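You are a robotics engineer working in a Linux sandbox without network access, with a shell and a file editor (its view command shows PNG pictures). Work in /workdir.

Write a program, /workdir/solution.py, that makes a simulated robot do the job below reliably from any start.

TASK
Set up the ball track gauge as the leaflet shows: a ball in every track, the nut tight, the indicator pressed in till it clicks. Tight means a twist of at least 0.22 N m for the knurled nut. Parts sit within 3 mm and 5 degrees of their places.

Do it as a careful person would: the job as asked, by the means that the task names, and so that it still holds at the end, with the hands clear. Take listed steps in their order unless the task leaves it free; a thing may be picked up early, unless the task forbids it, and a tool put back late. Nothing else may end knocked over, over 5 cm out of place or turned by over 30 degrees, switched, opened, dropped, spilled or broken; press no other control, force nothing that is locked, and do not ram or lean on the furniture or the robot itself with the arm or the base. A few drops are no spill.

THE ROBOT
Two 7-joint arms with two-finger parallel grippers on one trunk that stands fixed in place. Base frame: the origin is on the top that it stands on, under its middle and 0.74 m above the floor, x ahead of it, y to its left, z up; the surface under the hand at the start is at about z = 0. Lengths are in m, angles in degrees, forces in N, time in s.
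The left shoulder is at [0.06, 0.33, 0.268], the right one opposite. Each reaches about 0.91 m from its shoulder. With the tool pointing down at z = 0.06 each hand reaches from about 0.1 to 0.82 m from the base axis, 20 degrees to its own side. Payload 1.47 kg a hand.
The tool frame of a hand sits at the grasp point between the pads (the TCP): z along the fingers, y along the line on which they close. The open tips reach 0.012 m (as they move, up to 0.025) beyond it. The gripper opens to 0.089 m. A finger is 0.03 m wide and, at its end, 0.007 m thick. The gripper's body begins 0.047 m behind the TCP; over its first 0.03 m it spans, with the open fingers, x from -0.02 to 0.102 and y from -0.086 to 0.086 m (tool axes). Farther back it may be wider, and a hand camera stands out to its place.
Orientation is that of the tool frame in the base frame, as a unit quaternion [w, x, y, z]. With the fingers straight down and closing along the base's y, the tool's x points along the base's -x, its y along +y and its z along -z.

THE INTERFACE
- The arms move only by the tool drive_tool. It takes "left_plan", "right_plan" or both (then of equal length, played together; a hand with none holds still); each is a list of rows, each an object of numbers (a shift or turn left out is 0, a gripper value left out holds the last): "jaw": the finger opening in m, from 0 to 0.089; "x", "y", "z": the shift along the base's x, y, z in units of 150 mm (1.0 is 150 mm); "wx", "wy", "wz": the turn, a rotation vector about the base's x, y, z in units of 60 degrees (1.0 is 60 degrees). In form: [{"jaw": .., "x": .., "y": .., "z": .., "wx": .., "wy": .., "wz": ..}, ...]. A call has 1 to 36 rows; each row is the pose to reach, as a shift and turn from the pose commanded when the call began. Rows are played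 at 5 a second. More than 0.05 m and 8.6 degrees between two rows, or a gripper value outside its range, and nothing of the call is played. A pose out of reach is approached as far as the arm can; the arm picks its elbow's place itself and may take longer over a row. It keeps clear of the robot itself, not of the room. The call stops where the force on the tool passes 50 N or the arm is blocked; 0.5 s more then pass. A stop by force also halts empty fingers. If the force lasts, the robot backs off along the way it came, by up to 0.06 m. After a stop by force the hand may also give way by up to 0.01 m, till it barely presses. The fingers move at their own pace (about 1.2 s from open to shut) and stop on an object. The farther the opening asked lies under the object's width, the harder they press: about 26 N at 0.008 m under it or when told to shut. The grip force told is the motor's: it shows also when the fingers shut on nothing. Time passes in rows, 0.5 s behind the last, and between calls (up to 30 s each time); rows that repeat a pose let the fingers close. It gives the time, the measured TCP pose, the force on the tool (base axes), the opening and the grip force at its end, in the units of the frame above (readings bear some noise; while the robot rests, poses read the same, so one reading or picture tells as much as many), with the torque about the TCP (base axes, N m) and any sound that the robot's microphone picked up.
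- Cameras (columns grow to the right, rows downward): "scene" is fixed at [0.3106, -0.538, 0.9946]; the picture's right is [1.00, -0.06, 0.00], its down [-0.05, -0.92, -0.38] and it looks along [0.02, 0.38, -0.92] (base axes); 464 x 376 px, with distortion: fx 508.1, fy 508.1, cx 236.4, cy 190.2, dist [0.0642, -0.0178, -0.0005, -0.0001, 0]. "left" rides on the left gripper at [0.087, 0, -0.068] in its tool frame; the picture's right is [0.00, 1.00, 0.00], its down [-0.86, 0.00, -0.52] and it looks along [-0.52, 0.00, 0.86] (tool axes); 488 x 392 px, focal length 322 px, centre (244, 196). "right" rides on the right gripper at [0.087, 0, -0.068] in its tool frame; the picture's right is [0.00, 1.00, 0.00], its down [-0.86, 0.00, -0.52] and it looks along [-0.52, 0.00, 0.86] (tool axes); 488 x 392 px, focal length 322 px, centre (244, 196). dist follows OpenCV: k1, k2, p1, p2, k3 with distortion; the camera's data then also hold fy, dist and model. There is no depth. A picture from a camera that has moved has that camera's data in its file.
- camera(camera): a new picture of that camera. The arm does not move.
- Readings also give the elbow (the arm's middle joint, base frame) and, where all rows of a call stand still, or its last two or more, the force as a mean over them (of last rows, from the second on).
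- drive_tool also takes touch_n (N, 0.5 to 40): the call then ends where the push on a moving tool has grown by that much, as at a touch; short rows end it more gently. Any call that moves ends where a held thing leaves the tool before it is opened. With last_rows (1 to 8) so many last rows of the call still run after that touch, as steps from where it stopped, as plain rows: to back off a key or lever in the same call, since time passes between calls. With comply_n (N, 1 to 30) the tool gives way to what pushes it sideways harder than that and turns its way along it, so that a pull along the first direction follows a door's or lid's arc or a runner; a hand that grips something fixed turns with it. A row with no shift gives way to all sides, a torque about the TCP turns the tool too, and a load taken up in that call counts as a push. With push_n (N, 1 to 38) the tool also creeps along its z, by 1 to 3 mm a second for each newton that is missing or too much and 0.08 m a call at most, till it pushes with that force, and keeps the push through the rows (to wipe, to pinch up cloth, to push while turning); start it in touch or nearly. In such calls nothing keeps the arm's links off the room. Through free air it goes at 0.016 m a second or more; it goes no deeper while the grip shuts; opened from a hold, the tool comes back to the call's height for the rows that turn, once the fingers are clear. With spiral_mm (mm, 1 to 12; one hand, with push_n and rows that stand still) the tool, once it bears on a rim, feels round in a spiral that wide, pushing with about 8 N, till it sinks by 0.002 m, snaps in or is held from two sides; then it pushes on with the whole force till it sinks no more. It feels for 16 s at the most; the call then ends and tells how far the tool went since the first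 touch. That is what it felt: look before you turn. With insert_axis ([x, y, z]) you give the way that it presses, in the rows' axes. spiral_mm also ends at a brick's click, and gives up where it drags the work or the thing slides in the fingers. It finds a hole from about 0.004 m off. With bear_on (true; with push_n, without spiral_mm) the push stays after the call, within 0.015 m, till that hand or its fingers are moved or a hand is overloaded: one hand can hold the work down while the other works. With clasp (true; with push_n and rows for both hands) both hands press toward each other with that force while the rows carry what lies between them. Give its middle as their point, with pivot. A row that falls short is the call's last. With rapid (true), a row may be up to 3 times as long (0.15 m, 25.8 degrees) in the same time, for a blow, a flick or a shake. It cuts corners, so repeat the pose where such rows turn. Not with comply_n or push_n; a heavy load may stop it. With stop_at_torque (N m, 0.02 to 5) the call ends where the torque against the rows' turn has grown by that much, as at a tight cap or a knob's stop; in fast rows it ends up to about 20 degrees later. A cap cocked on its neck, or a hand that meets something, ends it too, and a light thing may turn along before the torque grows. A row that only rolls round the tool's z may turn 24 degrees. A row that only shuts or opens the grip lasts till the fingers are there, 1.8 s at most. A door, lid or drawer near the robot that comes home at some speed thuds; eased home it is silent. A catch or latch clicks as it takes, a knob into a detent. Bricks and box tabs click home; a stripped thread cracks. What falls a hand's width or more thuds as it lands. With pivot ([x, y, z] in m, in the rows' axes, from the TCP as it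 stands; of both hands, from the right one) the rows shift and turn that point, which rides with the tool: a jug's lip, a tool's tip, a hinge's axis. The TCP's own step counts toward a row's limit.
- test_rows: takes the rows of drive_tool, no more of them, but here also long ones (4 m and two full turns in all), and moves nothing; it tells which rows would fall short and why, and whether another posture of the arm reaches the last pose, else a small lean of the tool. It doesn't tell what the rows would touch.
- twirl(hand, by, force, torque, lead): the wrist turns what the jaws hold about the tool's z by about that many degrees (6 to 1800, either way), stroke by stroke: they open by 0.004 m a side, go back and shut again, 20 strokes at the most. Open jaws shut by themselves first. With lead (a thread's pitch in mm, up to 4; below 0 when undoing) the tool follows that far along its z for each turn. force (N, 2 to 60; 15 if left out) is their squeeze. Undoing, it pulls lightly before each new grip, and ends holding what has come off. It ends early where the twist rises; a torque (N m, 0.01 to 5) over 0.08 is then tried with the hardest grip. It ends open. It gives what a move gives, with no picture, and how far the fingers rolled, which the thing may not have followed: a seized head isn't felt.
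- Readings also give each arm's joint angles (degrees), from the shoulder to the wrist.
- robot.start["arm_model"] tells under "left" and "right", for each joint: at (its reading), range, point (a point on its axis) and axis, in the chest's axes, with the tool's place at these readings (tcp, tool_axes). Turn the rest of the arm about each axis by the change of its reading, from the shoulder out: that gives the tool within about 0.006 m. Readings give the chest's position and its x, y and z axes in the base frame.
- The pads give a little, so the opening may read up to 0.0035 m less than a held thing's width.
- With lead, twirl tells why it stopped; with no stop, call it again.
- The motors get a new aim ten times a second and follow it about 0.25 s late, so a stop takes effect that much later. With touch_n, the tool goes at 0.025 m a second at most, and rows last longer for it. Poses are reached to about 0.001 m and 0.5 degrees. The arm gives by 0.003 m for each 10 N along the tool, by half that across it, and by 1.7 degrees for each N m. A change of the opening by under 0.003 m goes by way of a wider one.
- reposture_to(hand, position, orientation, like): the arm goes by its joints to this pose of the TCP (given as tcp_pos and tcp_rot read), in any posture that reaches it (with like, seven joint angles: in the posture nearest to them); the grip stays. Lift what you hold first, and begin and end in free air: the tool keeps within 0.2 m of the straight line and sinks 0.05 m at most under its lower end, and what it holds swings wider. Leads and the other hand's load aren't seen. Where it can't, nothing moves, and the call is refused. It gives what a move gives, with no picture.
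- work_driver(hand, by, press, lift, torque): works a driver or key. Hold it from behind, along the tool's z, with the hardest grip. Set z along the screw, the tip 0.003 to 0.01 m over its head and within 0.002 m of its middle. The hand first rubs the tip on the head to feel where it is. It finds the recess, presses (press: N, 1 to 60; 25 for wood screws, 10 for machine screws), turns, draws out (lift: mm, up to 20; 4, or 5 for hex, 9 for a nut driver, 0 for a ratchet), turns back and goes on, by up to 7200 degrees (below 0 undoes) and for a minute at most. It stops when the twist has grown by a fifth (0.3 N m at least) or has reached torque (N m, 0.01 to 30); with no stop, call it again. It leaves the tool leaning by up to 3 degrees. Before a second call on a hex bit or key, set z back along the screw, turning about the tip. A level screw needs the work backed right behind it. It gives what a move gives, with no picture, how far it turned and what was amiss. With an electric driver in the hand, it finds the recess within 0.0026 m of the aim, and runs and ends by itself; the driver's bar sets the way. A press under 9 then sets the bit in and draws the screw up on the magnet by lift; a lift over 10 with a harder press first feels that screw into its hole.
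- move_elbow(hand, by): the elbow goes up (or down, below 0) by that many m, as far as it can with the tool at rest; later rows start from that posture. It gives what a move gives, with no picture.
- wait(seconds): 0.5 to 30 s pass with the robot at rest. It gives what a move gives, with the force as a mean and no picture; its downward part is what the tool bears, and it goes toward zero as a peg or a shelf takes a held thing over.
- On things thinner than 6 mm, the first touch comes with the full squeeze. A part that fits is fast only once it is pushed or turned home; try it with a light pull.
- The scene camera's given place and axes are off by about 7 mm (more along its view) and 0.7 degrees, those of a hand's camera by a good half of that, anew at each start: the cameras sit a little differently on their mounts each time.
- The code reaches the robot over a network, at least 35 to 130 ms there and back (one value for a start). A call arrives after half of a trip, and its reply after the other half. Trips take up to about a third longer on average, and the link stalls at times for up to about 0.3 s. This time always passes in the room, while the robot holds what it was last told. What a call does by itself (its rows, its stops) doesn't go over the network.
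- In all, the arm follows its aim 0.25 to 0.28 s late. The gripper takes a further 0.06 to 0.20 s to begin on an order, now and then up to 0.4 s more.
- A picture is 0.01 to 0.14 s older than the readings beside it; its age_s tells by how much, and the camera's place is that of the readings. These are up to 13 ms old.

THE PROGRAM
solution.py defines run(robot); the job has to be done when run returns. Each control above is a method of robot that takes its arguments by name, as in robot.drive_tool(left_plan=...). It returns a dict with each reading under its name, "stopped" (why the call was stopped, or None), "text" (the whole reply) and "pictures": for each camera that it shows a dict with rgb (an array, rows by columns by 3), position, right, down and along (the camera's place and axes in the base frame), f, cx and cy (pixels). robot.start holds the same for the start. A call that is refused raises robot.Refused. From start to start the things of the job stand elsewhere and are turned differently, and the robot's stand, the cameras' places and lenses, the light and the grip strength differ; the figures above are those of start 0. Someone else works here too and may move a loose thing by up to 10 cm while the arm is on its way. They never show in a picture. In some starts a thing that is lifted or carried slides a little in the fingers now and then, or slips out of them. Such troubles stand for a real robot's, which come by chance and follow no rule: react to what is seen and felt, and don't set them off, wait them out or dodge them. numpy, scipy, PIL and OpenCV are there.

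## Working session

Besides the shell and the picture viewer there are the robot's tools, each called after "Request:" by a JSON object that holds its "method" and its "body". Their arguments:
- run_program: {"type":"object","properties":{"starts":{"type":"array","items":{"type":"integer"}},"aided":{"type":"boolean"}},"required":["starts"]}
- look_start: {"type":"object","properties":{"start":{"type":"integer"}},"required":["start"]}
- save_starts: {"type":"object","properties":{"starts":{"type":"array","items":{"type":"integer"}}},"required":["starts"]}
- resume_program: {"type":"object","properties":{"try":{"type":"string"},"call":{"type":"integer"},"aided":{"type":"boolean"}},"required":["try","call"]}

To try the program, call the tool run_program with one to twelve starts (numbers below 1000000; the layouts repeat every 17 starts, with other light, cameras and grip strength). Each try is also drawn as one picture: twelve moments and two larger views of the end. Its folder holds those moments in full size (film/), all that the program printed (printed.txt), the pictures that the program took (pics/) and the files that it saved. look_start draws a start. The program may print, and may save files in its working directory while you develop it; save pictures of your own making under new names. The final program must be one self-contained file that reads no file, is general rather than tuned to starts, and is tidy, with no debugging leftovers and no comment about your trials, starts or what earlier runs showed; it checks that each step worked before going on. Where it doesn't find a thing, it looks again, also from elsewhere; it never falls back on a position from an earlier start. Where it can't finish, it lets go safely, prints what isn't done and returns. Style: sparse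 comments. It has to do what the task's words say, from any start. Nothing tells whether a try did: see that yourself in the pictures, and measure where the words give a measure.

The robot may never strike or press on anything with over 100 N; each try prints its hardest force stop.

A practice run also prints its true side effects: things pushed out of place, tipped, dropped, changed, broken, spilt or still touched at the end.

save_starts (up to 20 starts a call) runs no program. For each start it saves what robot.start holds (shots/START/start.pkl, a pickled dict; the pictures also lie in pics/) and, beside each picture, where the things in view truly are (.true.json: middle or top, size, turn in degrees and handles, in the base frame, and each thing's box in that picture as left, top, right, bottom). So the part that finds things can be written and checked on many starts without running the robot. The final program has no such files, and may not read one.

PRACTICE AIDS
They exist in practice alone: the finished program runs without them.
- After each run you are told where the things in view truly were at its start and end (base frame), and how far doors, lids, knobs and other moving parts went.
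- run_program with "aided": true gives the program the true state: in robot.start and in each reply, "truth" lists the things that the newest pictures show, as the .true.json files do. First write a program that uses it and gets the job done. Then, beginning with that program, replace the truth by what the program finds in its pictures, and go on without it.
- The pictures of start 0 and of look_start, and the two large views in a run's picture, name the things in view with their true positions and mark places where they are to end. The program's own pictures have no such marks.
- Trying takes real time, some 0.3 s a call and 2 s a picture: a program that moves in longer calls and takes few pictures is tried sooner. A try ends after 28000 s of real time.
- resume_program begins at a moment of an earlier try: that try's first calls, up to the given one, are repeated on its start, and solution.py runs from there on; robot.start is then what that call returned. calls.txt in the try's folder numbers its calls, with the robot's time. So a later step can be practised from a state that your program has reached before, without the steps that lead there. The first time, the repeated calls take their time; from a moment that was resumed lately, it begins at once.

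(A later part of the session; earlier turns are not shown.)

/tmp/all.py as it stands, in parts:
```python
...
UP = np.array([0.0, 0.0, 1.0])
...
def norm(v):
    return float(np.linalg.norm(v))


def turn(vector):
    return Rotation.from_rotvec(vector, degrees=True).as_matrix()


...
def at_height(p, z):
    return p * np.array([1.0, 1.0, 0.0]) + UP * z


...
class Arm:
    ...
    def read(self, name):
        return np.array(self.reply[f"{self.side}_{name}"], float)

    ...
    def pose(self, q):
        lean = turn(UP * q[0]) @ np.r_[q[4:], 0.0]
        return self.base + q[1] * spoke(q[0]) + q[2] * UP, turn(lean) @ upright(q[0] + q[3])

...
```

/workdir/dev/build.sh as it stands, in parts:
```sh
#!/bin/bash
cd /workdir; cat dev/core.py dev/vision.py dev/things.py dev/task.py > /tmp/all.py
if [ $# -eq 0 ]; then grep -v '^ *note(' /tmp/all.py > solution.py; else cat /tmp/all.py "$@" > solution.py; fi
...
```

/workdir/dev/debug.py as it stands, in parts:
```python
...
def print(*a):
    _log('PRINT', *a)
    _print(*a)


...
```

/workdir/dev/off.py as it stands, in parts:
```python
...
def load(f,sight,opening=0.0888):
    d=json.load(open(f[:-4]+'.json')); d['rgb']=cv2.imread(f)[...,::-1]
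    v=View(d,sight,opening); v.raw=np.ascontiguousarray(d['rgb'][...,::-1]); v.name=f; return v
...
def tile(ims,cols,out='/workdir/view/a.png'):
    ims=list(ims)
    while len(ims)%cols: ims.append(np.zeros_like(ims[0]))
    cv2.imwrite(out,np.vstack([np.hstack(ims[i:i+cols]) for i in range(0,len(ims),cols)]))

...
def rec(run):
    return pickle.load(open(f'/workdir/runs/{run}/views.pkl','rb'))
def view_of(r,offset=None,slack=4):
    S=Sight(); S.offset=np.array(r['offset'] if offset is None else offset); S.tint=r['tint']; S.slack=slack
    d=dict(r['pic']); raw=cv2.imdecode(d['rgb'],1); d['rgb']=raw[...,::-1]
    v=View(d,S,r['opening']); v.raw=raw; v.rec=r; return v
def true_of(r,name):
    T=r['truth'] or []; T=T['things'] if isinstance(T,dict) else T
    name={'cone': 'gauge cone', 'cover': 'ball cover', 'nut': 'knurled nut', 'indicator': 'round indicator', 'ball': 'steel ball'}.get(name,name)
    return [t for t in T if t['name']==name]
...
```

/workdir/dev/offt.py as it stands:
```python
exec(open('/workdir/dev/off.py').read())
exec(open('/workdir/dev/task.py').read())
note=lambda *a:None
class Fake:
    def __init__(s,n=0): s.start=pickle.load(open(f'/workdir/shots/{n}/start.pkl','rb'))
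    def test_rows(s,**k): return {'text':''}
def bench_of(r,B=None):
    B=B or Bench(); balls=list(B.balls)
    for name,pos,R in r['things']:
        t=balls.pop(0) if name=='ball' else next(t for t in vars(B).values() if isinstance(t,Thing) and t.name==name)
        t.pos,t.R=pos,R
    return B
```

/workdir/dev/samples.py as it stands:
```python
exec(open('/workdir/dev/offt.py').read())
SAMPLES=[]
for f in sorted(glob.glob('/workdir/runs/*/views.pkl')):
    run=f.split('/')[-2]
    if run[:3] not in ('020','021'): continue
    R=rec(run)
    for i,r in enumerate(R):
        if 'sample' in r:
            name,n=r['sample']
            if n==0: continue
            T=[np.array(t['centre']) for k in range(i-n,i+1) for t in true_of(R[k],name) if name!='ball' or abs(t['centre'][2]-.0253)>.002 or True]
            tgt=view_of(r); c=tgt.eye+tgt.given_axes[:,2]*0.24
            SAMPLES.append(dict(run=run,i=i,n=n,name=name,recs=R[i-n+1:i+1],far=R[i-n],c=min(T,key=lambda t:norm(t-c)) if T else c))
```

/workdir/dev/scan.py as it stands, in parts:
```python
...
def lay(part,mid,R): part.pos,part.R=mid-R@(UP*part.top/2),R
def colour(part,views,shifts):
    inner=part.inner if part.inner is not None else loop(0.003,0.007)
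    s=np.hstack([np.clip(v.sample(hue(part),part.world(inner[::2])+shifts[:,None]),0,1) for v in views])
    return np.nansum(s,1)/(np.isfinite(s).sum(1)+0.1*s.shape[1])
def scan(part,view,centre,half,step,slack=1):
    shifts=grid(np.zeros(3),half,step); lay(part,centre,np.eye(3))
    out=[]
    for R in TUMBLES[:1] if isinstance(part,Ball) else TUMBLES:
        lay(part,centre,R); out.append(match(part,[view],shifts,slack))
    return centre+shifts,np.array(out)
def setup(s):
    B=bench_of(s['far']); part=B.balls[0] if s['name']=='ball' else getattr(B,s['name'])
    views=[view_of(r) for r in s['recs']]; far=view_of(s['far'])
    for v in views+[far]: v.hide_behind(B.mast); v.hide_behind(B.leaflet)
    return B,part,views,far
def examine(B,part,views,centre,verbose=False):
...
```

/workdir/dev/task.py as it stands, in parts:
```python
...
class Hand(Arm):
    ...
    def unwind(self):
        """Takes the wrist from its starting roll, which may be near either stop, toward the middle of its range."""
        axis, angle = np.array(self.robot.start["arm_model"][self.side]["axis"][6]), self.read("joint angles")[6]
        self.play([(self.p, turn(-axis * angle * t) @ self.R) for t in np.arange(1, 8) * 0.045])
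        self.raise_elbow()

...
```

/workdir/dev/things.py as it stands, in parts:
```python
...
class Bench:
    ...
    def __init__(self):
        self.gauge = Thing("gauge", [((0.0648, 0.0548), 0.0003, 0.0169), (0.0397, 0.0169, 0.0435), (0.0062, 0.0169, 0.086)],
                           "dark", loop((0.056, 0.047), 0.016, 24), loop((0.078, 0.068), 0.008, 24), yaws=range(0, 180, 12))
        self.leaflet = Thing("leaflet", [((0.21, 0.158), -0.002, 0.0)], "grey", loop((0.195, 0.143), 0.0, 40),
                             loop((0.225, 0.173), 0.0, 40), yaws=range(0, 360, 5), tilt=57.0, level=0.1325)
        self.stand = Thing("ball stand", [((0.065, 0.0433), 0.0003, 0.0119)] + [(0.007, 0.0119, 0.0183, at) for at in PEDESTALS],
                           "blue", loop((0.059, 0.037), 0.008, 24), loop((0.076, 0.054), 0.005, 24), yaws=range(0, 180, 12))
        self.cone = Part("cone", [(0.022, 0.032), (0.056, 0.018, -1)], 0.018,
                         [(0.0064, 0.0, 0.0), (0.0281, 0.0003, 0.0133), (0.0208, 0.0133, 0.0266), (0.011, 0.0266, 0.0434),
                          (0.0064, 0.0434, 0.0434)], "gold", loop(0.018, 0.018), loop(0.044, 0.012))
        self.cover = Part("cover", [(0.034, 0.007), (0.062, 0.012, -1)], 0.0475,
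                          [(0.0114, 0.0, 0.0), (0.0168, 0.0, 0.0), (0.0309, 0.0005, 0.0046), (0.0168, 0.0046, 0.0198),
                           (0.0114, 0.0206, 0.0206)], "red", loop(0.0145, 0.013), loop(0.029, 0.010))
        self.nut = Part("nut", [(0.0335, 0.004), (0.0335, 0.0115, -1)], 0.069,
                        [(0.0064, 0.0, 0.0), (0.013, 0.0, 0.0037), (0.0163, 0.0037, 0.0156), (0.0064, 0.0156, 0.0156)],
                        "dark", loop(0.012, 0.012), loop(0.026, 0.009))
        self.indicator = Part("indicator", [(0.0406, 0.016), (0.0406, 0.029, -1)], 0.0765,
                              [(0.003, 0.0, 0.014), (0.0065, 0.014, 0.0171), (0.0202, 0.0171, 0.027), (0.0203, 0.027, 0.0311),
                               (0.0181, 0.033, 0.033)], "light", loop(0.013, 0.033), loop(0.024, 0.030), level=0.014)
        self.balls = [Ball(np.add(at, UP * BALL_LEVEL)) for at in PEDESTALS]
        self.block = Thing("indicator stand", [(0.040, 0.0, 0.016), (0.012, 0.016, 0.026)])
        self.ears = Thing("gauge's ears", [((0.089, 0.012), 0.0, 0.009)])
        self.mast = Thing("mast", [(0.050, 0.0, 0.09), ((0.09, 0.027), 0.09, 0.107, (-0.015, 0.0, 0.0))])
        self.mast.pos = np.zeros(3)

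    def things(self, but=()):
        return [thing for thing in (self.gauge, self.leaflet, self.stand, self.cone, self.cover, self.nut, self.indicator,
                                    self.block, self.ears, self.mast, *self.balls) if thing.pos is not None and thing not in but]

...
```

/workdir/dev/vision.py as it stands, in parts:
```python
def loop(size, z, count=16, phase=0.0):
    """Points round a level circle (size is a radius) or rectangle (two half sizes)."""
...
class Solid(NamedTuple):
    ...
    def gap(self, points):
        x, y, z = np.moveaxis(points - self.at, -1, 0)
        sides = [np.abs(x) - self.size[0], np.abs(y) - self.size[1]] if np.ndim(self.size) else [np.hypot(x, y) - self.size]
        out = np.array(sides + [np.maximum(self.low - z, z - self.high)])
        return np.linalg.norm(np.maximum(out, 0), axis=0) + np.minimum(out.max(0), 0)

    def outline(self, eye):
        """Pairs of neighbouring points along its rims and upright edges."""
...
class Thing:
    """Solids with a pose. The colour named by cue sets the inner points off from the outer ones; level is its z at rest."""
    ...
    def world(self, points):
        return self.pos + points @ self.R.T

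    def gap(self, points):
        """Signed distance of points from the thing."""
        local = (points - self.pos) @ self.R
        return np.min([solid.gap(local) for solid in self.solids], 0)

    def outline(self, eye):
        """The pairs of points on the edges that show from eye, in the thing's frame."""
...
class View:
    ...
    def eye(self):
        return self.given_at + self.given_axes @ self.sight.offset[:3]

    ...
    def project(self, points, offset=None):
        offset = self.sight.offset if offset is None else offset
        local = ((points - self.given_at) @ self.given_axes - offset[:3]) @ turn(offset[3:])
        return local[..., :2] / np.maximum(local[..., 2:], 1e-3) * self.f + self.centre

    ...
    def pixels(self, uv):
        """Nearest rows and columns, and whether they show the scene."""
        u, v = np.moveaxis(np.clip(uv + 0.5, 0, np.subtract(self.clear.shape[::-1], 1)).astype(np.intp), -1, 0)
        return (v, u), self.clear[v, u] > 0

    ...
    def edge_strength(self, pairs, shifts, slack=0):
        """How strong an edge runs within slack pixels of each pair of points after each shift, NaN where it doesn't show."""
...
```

View /workdir/view/a.png

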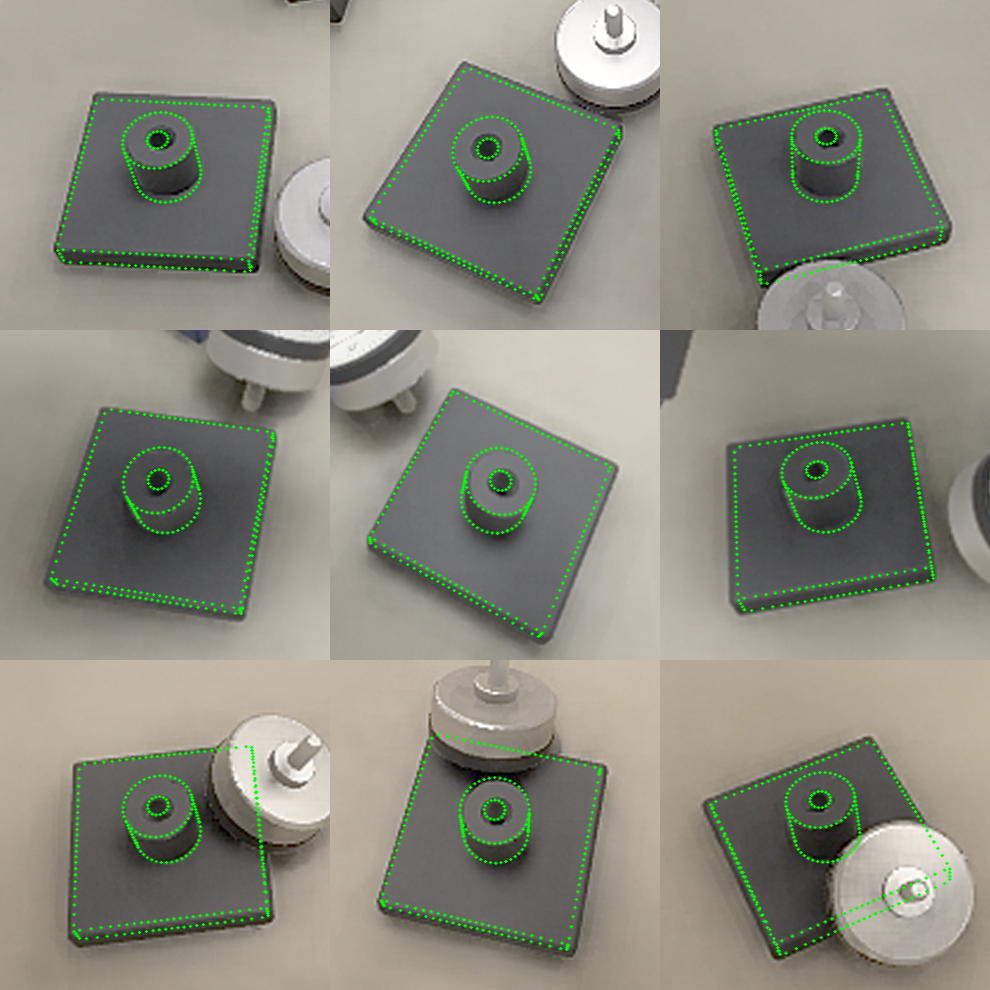

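```bash
cd /workdir && python3 - <<'E'
p='dev/things.py'; s=open(p).read()
s=s.replace('''        self.block = Thing("indicator stand", [(0.040, 0.0, 0.016), (0.012, 0.016, 0.026)])
''','''        self.block = Thing("indicator stand", [((0.03, 0.03), 0.0003, 0.0095), (0.010, 0.0095, 0.026)], "dark",
                           loop((0.026, 0.026), 0.009, 24), loop((0.036, 0.036), 0.005, 24), yaws=range(0, 90, 6))
''')
open(p,'w').write(s)
p='dev/scan.py'; s=open(p).read()
s=s.replace('''    views=[view_of(r)''','''    t=[x for r in s['recs']+[s['far']]+rec(s['run'])[:3] for x in true_of(r,'indicator stand')][0]
    B.block.pos=at_height(np.array(t['centre']),0); B.block.R=turn(UP*t['yaw'])
    views=[view_of(r)''')
open(p,'w').write(s)
E
cat > /tmp/t.py <<'E'
exec(open('/workdir/dev/scan.py').read())
from multiprocessing import Pool
def job(k):
    s=SAMPLES[k]; B,part,views,far=setup(s); t=time.time()
    centre=far.eye+far.given_axes[:,2]*0.40; centre[2]=0.02
    part.pos=None
    places,scores=scan(part,far,centre,0.21,0.002)
    sc=scores.max(0); lay(part,centre,np.eye(3)); col=colour(part,[far],places-centre)
    pickle.dump((places,sc,col),open(f'/tmp/ov{k}.pkl','wb'))
    return time.time()-t
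with Pool(2) as P: print(np.mean(P.map(job,[k for k in range(len(SAMPLES))])))
E
OMP_NUM_THREADS=1 python3 /tmp/t.py
cat > /tmp/t2.py <<'E'
exec(open('/workdir/dev/scan.py').read())
L=[]
for k,s in enumerate(SAMPLES):
    B,part,views,far=setup(s); places,sc,col=pickle.load(open(f'/tmp/ov{k}.pkl','rb'))
    score=sc*(0.3+0.7*col); c=s['c']; hit=far.eye+(c-far.eye)*(0.02-far.eye[2])/(c-far.eye)[2]
    others=[t for t in B.things((part,B.gauge,B.ears,B.stand,B.leaflet,B.block))]
    for t in others:
        mid=t.world(UP*t.top/2); q=far.eye+(mid-far.eye)*(0.02-far.eye[2])/(mid-far.eye)[2]
        score[np.linalg.norm(places-q,axis=1)<0.012]=0
    out=[]
    for n in range(4):
        i=score.argmax(); out.append(f"{'*' if norm(places[i]-hit)<.012 else ''}{score[i]:.2f}"); score[np.linalg.norm(places-places[i],axis=1)<0.025]=0
    L.append(f"{k} {s['name'][:4]} d{norm((hit-places.mean(0))[:2])*1e3:.0f} "+' '.join(out))
for i in range(0,len(L),3): print(' | '.join(L[i:i+3]))
E
python3 /tmp/t2.py
```

```text
Still running in the background as job /tmp/bash_jobs.1000/01b0900730ca (pid 3470).
```

```bash
cat /tmp/bash_jobs.1000/01b0900730ca/stdout /tmp/bash_jobs.1000/01b0900730ca/stderr | tail -30
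```

```text
46.76881807191031
0 cove d146 *0.55 0.26 0.22 0.22 | 1 indi d15 *0.85 0.65 0.62 0.59 | 2 ball d10 0.83 0.81 0.80 0.74
3 cone d4 *0.69 0.27 0.21 0.20 | 4 cove d3 *0.54 0.23 0.22 0.22 | 5 nut d3 *0.77 0.64 0.63 0.62
6 indi d11 0.69 *0.68 0.61 0.58 | 7 cone d223 0.57 *0.45 0.28 0.21 | 8 cove d4 *0.67 0.28 0.23 0.22
9 indi d26 *0.85 0.68 0.64 0.59 | 10 cone d120 *0.61 0.32 0.24 0.23 | 11 cove d271 0.23 0.22 0.22 0.21
12 nut d6 0.73 0.73 0.72 0.70 | 13 indi d92 *0.79 0.66 0.62 0.57 | 14 ball d83 0.82 0.79 *0.61 0.55
15 cone d91 *0.75 0.29 0.21 0.21 | 16 cove d77 *0.73 0.29 0.22 0.22 | 17 nut d19 *0.79 0.70 0.69 0.67
18 indi d91 *0.85 0.61 0.58 0.56 | 19 ball d54 0.82 0.82 0.73 0.68 | 20 cone d106 0.71 0.31 0.26 0.24
21 cove d101 *0.55 0.22 0.21 0.21 | 22 indi d21 *0.71 0.61 0.56 0.56 | 23 cone d48 *0.76 0.28 0.24 0.20
24 cove d52 *0.56 0.21 0.21 0.20 | 25 indi d78 *0.63 0.61 0.59 0.56 | 26 cone d24 *0.79 0.29 0.21 0.20
27 cove d9 *0.63 0.25 0.24 0.22 | 28 nut d178 *0.83 0.72 0.70 0.69 | 29 indi d55 *0.81 0.62 0.61 0.59
30 ball d2 0.82 0.81 0.77 0.77 | 31 cone d135 0.79 *0.36 0.24 0.22 | 32 cove d6 *0.52 0.23 0.21 0.21
33 nut d205 *0.81 0.69 0.66 0.66 | 34 indi d14 *0.78 0.65 0.65 0.61 | 35 cone d11 *0.74 0.25 0.21 0.20
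36 nut d12 0.81 *0.79 0.77 0.74 | 37 indi d87 *0.83 0.70 0.64 0.61 | 38 ball d2 0.82 0.81 *0.70 0.69
39 cone d61 *0.76 0.26 0.24 0.21 | 40 cove d83 *0.57 0.23 0.22 0.21 | 41 nut d46 *0.75 0.72 0.71 0.70
42 indi d203 0.70 0.67 0.67 0.60 | 43 ball d110 0.83 0.83 0.81 *0.78 | 44 cone d216 0.53 *0.38 0.21 0.20
45 cove d277 0.22 0.21 0.21 0.21 | 46 nut d82 0.75 *0.75 0.75 0.71 | 47 ball d230 0.83 0.82 0.81 0.78
48 cone d80 *0.50 0.25 0.23 0.22
```

```bash
cd /workdir
cat >> dev/scan.py <<'E'
def shell(part): return np.concatenate([loop(s.size,z,12) for s in part.solids for z in (s.low,s.high)]) if not isinstance(part,Ball) else np.array([[0,0,0.0],[.007,0,.007],[-.007,0,.007],[0,.007,.007],[0,-.007,.007]])
def sunk(B,part,shifts):
    pts=part.world(shell(part))+shifts[:,None]
    but=[t for t in B.things() if norm((t.pos-part.pos)[:2])<0.005]
    return np.minimum(B.gap(pts,but+[B.leaflet]),pts[...,2]).min(1)
def per_solid(part,views):
    out=[]; solids=part.solids
    for k,so in enumerate(solids):
        vals=[]
        for v in views:
            pairs=part.outline(v.eye); own=np.abs(so.gap(pairs[:,0]))<1e-6
            if own.any(): vals.append(v.edge_strength(part.world(pairs[own]),np.zeros((1,3)))[0])
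        vals=np.concatenate(vals) if vals else np.zeros(0); vals=vals[np.isfinite(vals)]
        out.append((len(vals),vals.mean() if len(vals) else 0))
    return out
E
cat > /tmp/t.py <<'E'
exec(open('/workdir/dev/scan.py').read())
from multiprocessing import Pool
def job(a):
    k,name,where=a
    s=SAMPLES[k]; B,part,views,far=setup(s)
    if name: part=getattr(B,name)
    c=s['c']+[0.004,-0.003,0.02-s['c'][2]] if where is None else B.gauge.world(np.array(where)) if len(where)==3 else B.block.world(UP*.02)
    res=examine(B,part,views,c); keep=[]; L=[]
    for r in res:
        if all(x[5][:,2]@r[5][:,2]<0.9 or norm(x[4]-r[4])>0.005 for x in keep) and len(keep)<2:
            keep.append(r); part.pos,part.R=r[4:]
            st=np.hstack([v.edge_strength(part.world(part.outline(v.eye)),np.zeros((1,3))) for v in views])[0]
            L.append(f"t{np.degrees(np.arccos(np.clip(part.R[2,2],-1,1))):.0f} m{r[1]:.2f} e{r[2]:.2f} c{r[3]:.2f} g{sunk(B,part,np.zeros((1,3)))[0]*1e3:.0f} n{np.isfinite(st).sum()} S{np.nansum(st-0.35):.0f}")
    return f"{k} {part.name[:4]} {'' if where is None else 'FALSE'} "+' / '.join(L)
jobs=[(k,None,None) for k in (6,12,17,18,25,29,37,41,42,28,46,21,16,0,10,44)]
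jobs+=[(k,n,w) for k in (1,9) for n in ('nut',) for w in ((0.03,0,.03),(-0.03,0,.03),(0.06,0,.02))]+[(12,'indicator',(0.03,0,.03)),(17,'indicator',(-0.03,0,.03)),(22,'nut',(0,)),(18,'nut',(0,)),(22,'indicator',(0,))]
with Pool(2) as P: print('\n'.join(P.map(job,jobs)))
E
OMP_NUM_THREADS=1 timeout 550 python3 /tmp/t.py
```

```text
6 indi  t43 m0.72 e0.74 c0.89 g0 n857 S384 / t57 m0.58 e0.54 c0.79 g-5 n902 S262
12 nut  t90 m0.42 e0.66 c0.91 g1 n499 S58 / t73 m0.37 e0.48 c0.91 g-8 n479 S30
17 nut  t136 m0.61 e0.68 c0.91 g-3 n597 S192 / t37 m0.55 e0.65 c0.91 g-2 n417 S107
18 indi  t177 m0.65 e0.74 c0.86 g-2 n863 S315 / t10 m0.73 e0.64 c0.91 g-16 n832 S376
25 indi  t87 m0.59 e0.77 c0.80 g-0 n891 S272 / t67 m0.41 e0.43 c0.74 g-2 n866 S85
29 indi  t148 m0.65 e0.76 c0.67 g-0 n864 S320 / t22 m0.61 e0.65 c0.91 g-9 n819 S265
37 indi  t176 m0.59 e0.74 c0.89 g-1 n865 S261 / t9 m0.68 e0.62 c0.91 g-17 n830 S333
41 nut  t143 m0.59 e0.70 c0.91 g-0 n603 S178 / t41 m0.59 e0.65 c0.91 g-1 n422 S128
42 indi  t8 m0.69 e0.61 c0.91 g-17 n832 S340 / t175 m0.60 e0.67 c0.89 g-2 n865 S265
28 nut  t1 m0.70 e0.85 c0.87 g-0 n263 S121 / t28 m0.61 e0.62 c0.87 g-6 n256 S90
46 nut  t0 m0.79 e0.87 c0.91 g-0 n395 S205
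21 cove  t179 m0.66 e0.66 c0.55 g-0 n741 S279 / t1 m0.41 e0.45 c0.45 g15 n883 S92
16 cove  t177 m0.69 e0.74 c0.61 g0 n740 S304 / t3 m0.44 e0.54 c0.44 g1 n883 S117
0 cove  t0 m0.54 e0.58 c0.90 g-4 n789 S197 / t30 m0.41 e0.37 c0.90 g-12 n695 S78
10 cone  t120 m0.55 e0.75 c0.91 g-1 n829 S209 / t128 m0.29 e0.31 c0.79 g-14 n616 S-16
44 cone  t0 m0.58 e0.72 c0.89 g1 n853 S260 / t135 m0.47 e0.50 c0.89 g-23 n450 S81
1 nut FALSE t24 m0.51 e0.46 c0.00 g7 n402 S87 / t72 m0.46 e0.41 c0.43 g-12 n542 S86
1 nut FALSE t102 m0.44 e0.48 c0.64 g-13 n507 S70 / t97 m0.45 e0.45 c0.81 g-12 n501 S76
1 nut FALSE t68 m0.38 e0.39 c0.00 g11 n530 S37 / t113 m0.38 e0.39 c0.83 g2 n578 S38
9 nut FALSE t15 m0.57 e0.50 c0.02 g-0 n393 S108 / t38 m0.58 e0.44 c0.00 g3 n403 S116
9 nut FALSE t98 m0.40 e0.45 c0.84 g-13 n502 S43 / t53 m0.35 e0.47 c0.68 g-5 n473 S15
9 nut FALSE t18 m0.51 e0.53 c0.04 g4 n416 S87 / t29 m0.45 e0.53 c0.13 g7 n425 S63
12 indi FALSE t42 m0.38 e0.40 c0.03 g-11 n853 S59 / t39 m0.35 e0.36 c0.34 g-13 n820 S30
17 indi FALSE t33 m0.40 e0.45 c0.11 g-13 n840 S75 / t45 m0.39 e0.45 c0.11 g-12 n855 S64
22 nut FALSE t60 m0.38 e0.41 c0.91 g-14 n484 S35 / t100 m0.38 e0.40 c0.91 g-19 n545 S36
18 nut FALSE t64 m0.38 e0.44 c0.91 g-14 n511 S35 / t64 m0.39 e0.40 c0.91 g-16 n512 S38
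22 indi FALSE t101 m0.31 e0.28 c0.39 g-18 n929 S-4 / t135 m0.27 e0.29 c0.01 g-20 n873 S-50
```

```bash
cd /workdir && python3 - <<'E'
import glob,re,numpy as np
for f in sorted(glob.glob('runs/*/log.txt')):
    L=open(f).read().split('\n')
    for i,l in enumerate(L):
        if ' slide ' in l:
            v=[float(x) for x in re.findall(r'-?\d+\.?\d*(?:e-?\d+)?',l.split('slide')[1])]
            if len(v)>=6 and (np.linalg.norm(v[:3])>2.8 or abs(v[4])>4): print(f[5:16],L[i-1][6:135],'|',v[0],v[2],v[4])
        if 'slipped' in l: print(f[5:16],'SLIP',L[i-1][:230])
E
```

```text
013_start0/ SLIP   72.3 c26 v7    drive_tool  stopped in row 10 (right hand): the held thing left the tool; the commanded pose is now the measured one [273.2 -78.4 158.3] F [-0.2, 0.6, -0.9] w 0.00
014_start13 SLIP   69.2 c23 v7    drive_tool  stopped in row 3 (): the held thing left the tool;  [215.4 -44.9 101.8] F [-0.4, 0.8, 0.4] w 0.00
014_start13 SLIP  477.0 c223 v61    drive_tool  stopped in row 3 (): the held thing left the tool;  [ 409.2 -383.4   99.9] F [-0.3, 0.7, -0.6] w 0.00
015_start1/  c157 v50 hold nut [ 322.2 -153.   103.3] err[-0.8  0.  -0.9] 0.83 [-1.36  0.16  0.51] [-0.   -0.01 -0.  ] | -2.66 2.41 -1.02
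015_start13  c94 v30 hold ball [ 246.9 -168.3   72. ] err[-1.1  0.4 -2.1] 1.00 [-2.22 -0.06  2.51] [ 0. -0.  0.] | -1.06 4.51 -0.0
015_start13  c110 v35 hold ball [ 247.9 -207.4   69.7] err[-1.  -1.2 -2.4] 0.93 [-2.76 -0.02  2.89] [-0. -0. -0.] | 0.53 2.96 0.0
015_start13  c131 v40 hold ball [ 267.3 -216.9   74.2] err[ 1.  -1.7 -1.1] 0.90 [-2.14  0.05 -0.45] [ 0. -0. -0.] | -2.7 2.15 -0.0
016_start0/  c145 v45 hold cover [ 325.6 -154.1  105. ] err[2.  0.5 2.2] 0.72 [ 2.75  0.36 -1.87] [ 0.   3.5 -0. ] | 2.32 -1.73 4.22
016_start2/  c27 v9 hold cone [ 270.3 -186.9  102.6] err[-1.3 -1.  -1.8] 0.54 [ 1.72 -0.18  0.26] [-0.    5.04 -0.  ] | 1.39 0.45 5.19
016_start2/  c116 v35 hold ball [ 248.3 -207.9   72.3] err[-1.7 -1.7 -1.8] 0.98 [-2.08 -0.1   2.79] [ 0. -0.  0.] | 0.09 3.06 -0.0
016_start3/  c25 v9 hold cone [ 323.4 -151.8  104.6] err[-0.8  0.4 -0.7] 0.62 [ 0.41 -0.12 -0.52] [-0.    3.89 -0.  ] | 1.33 -0.27 4.09
016_start3/  c44 v15 hold ball [ 350.1 -138.9   74.6] err[ 1.1  1.1 -0.4] 0.79 [ 0.95  0.07 -1.33] [ 0.  0. -0.] | 2.02 -3.12 -0.0
016_start3/  c94 v30 hold ball [ 294.5 -152.7   70.3] err[-1.5  0.3 -1.7] 0.88 [-1.3  -0.02  1.78] [ 0. -0. -0.] | 2.91 -4.59 -0.0
016_start5/  c25 v9 hold cone [ 271.9 -187.4  102. ] err[-0.9 -1.7 -3.5] 0.50 [0.54 0.15 1.68] [ 0.    5.72 -0.  ] | 1.05 1.44 6.01
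016_start6/  c111 v35 hold ball [ 246.6 -204.3   71.3] err[-1.4 -0.3 -2.7] 0.79 [-2.72 -0.1   2.43] [-0. -0. -0.] | -2.01 2.23 -0.0
016_start7/  c110 v35 hold ball [ 320.2 -180.1   75.1] err[-0.8  0.9  1.1] 0.92 [ 1.95  0.07 -0.82] [-0. -0.  0.] | 3.85 -1.83 -0.0
016_start7/ SLIP  280.0 c160 v49    drive_tool  stopped in row 11 (): the held thing left the tool;  [ 322.9 -153.1  130.5] F [0.4, 0.5, -0.6] w 0.00
016_start8/  c26 v9 hold cone [ 271.9 -184.1  103.3] err[-1.7 -0.3 -2.1] 0.55 [0.5  0.08 0.56] [0.   5.14 0.  ] | 1.09 0.66 5.09
016_start8/ SLIP  283.4 c162 v49    drive_tool  stopped in row 3 (): the held thing left the tool;  [156.5  69.1  64.8] F [0.3, -0.1, -0.1] w 0.00
016_start8/ SLIP  464.5 c196 v58    drive_tool  stopped in row 11 (): the held thing left the tool;  [ 288.4 -205.8  137.1] F [0.0, -0.6, 0.8] w 0.00
019_start5/  c25 v9 hold cone [ 272.2 -187.1  101.9] err[-0.4 -1.2 -3.5] 0.54 [0.28 0.09 1.64] [ 0.    5.09 -0.  ] | 0.82 1.52 5.44
019_start9/  c30 v11 hold cone [ 269.8 -187.7  102. ] err[-2.8 -2.  -3.3] 0.56 [ 1.5  -0.06  1.41] [-0.    5.49 -0.  ] | 0.69 1.76 5.72
021_start17 SLIP  136.7 c99 v27    drive_tool  stopped in row 5 (): the held thing left the tool;  right [ 450.7 -181.4   74.2] F [-0.4, 0.6, -1.2] w 0.0
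021_start25 SLIP  112.6 c46 v15    drive_tool  stopped in row 17 (): the held thing left the tool;  right [209.5  -5.3 105.4] F [-0.1, 0.7, -0.1] w 0.0002
022_start34  c127 v40 hold ball [ 341.2 -176.4   74.2] err[ 2.2 -1.4  1.2] 1.00 [ 0.44  0.01 -0.85] [0. 0. 0.] | 3.77 -4.06 -0.0
022_start34  c144 v45 hold cover [ 326.8 -152.7  105.5] err[2.3 1.  1.8] 0.65 [ 2.24  0.05 -2.05] [-0.    3.29  0.  ] | 2.02 -1.41 4.04
022_start35 SLIP   71.6 c26 v8    drive_tool  stopped in row 10 (): the held thing left the tool;  right [234.3 -97.1 139.1] F [0.5, -0.3, 0.4] w 0.0
022_start35  c174 v49 hold cover [ 324.7 -147.8  107.2] err[2.1 1.8 2.5] 0.70 [ 1.98 -0.21 -2.48] [-0.    3.61 -0.  ] | 2.66 -2.02 4.38
022_start37  c129 v40 hold ball [ 340.5 -174.3   71.8] err[-0.5  1.7 -1.2] 0.57 [-0.91 -0.15  1.52] [ 0. -0.  0.] | 2.8 -3.72 -0.0
022_start37  c171 v50 hold nut [ 322.6 -150.9  103.1] err[-0.4  1.  -0.1] 0.96 [-1.37 -0.31  0.14] [-0.    0.04  0.  ] | 2.82 -2.05 1.85
022_start39  c27 v9 hold cone [ 271.9 -187.3  102.5] err[-0.6 -1.3 -1.9] 0.57 [ 1.07 -0.04  1.1 ] [-0.    4.78 -0.  ] | 0.79 1.31 4.89
022_start44  c151 v45 hold cover [ 325.2 -154.3  105.6] err[1.7 0.3 1.8] 0.68 [ 2.04  0.03 -2.12] [ 0.    3.59 -0.  ] | 2.19 -1.64 4.12
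024_start34  c29 v9 hold cone [ 325.8 -153.5  102.7] err[ 0.2 -0.6 -1.7] 0.61 [ 1.61 -0.09  0.01] [ 0.    5.01 -0.  ] | 1.35 0.61 5.19
024_start36  c30 v9 hold cone [ 272.7 -187.6  102.2] err[-1.  -1.6 -3.2] 0.56 [0.95 0.   1.54] [ 0.   5.3 -0. ] | 0.82 1.48 5.44
024_start36  c128 v35 hold ball [ 250.3 -204.2   70.5] err[ 1.1 -0.3 -0.7] 0.79 [-1.27  0.01  1.71] [0. 0. 0.] | 2.23 2.44 -0.0
024_start44  c118 v35 hold ball [ 321.7 -184.9   69.6] err[ 0.7 -2.9 -2.4] 0.86 [-3.51  0.07  3.08] [ 0.  0. -0.] | -2.74 2.97 0.0
024_start44  c171 v50 hold nut [ 323.1 -152.6  103.3] err[ 1.  -0.7  0.1] 0.97 [-0.21 -0.02 -0.22] [-0.    0.35 -0.  ] | 2.67 -1.92 1.82
```

```bash
cd /workdir && cat > /tmp/t.py <<'E'
exec(open('/workdir/dev/offt.py').read())
def top(v,size=450):
    xs=np.linspace(0.8,-0.3,size); ys=np.linspace(0.45,-0.8,int(size*1.25/1.1))
    P=np.stack(np.meshgrid(xs,ys,indexing='ij')+[np.zeros((len(xs),len(ys)))],-1) if False else np.dstack([*np.meshgrid(xs,ys,indexing='ij'),np.zeros((len(xs),len(ys)))])
    idx,sh=v.pixels(v.project(P)); return v.raw[idx],sh
ims=[]
for run in ('022_start44','022_start39'):
    R=rec(run); acc=0;n=0
    for r in R[:3]:
        im,sh=top(view_of(r,R[-1]['offset'],20)); acc=acc+im*sh[...,None].astype(float); n=n+sh
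    im=(acc/np.maximum(n,1)[...,None]).astype(np.uint8)
    B=np.array([0.06,-0.33])
    for rad in (0.15,0.6): cv2.circle(im,(int((0.45-B[1])/1.1*450),int((0.8-B[0])/1.1*450)),int(rad/1.1*450),(0,255,0),1)
    ims.append(im)
tile(ims,2)
E
python3 /tmp/t.py
```

```text
(no output)
```

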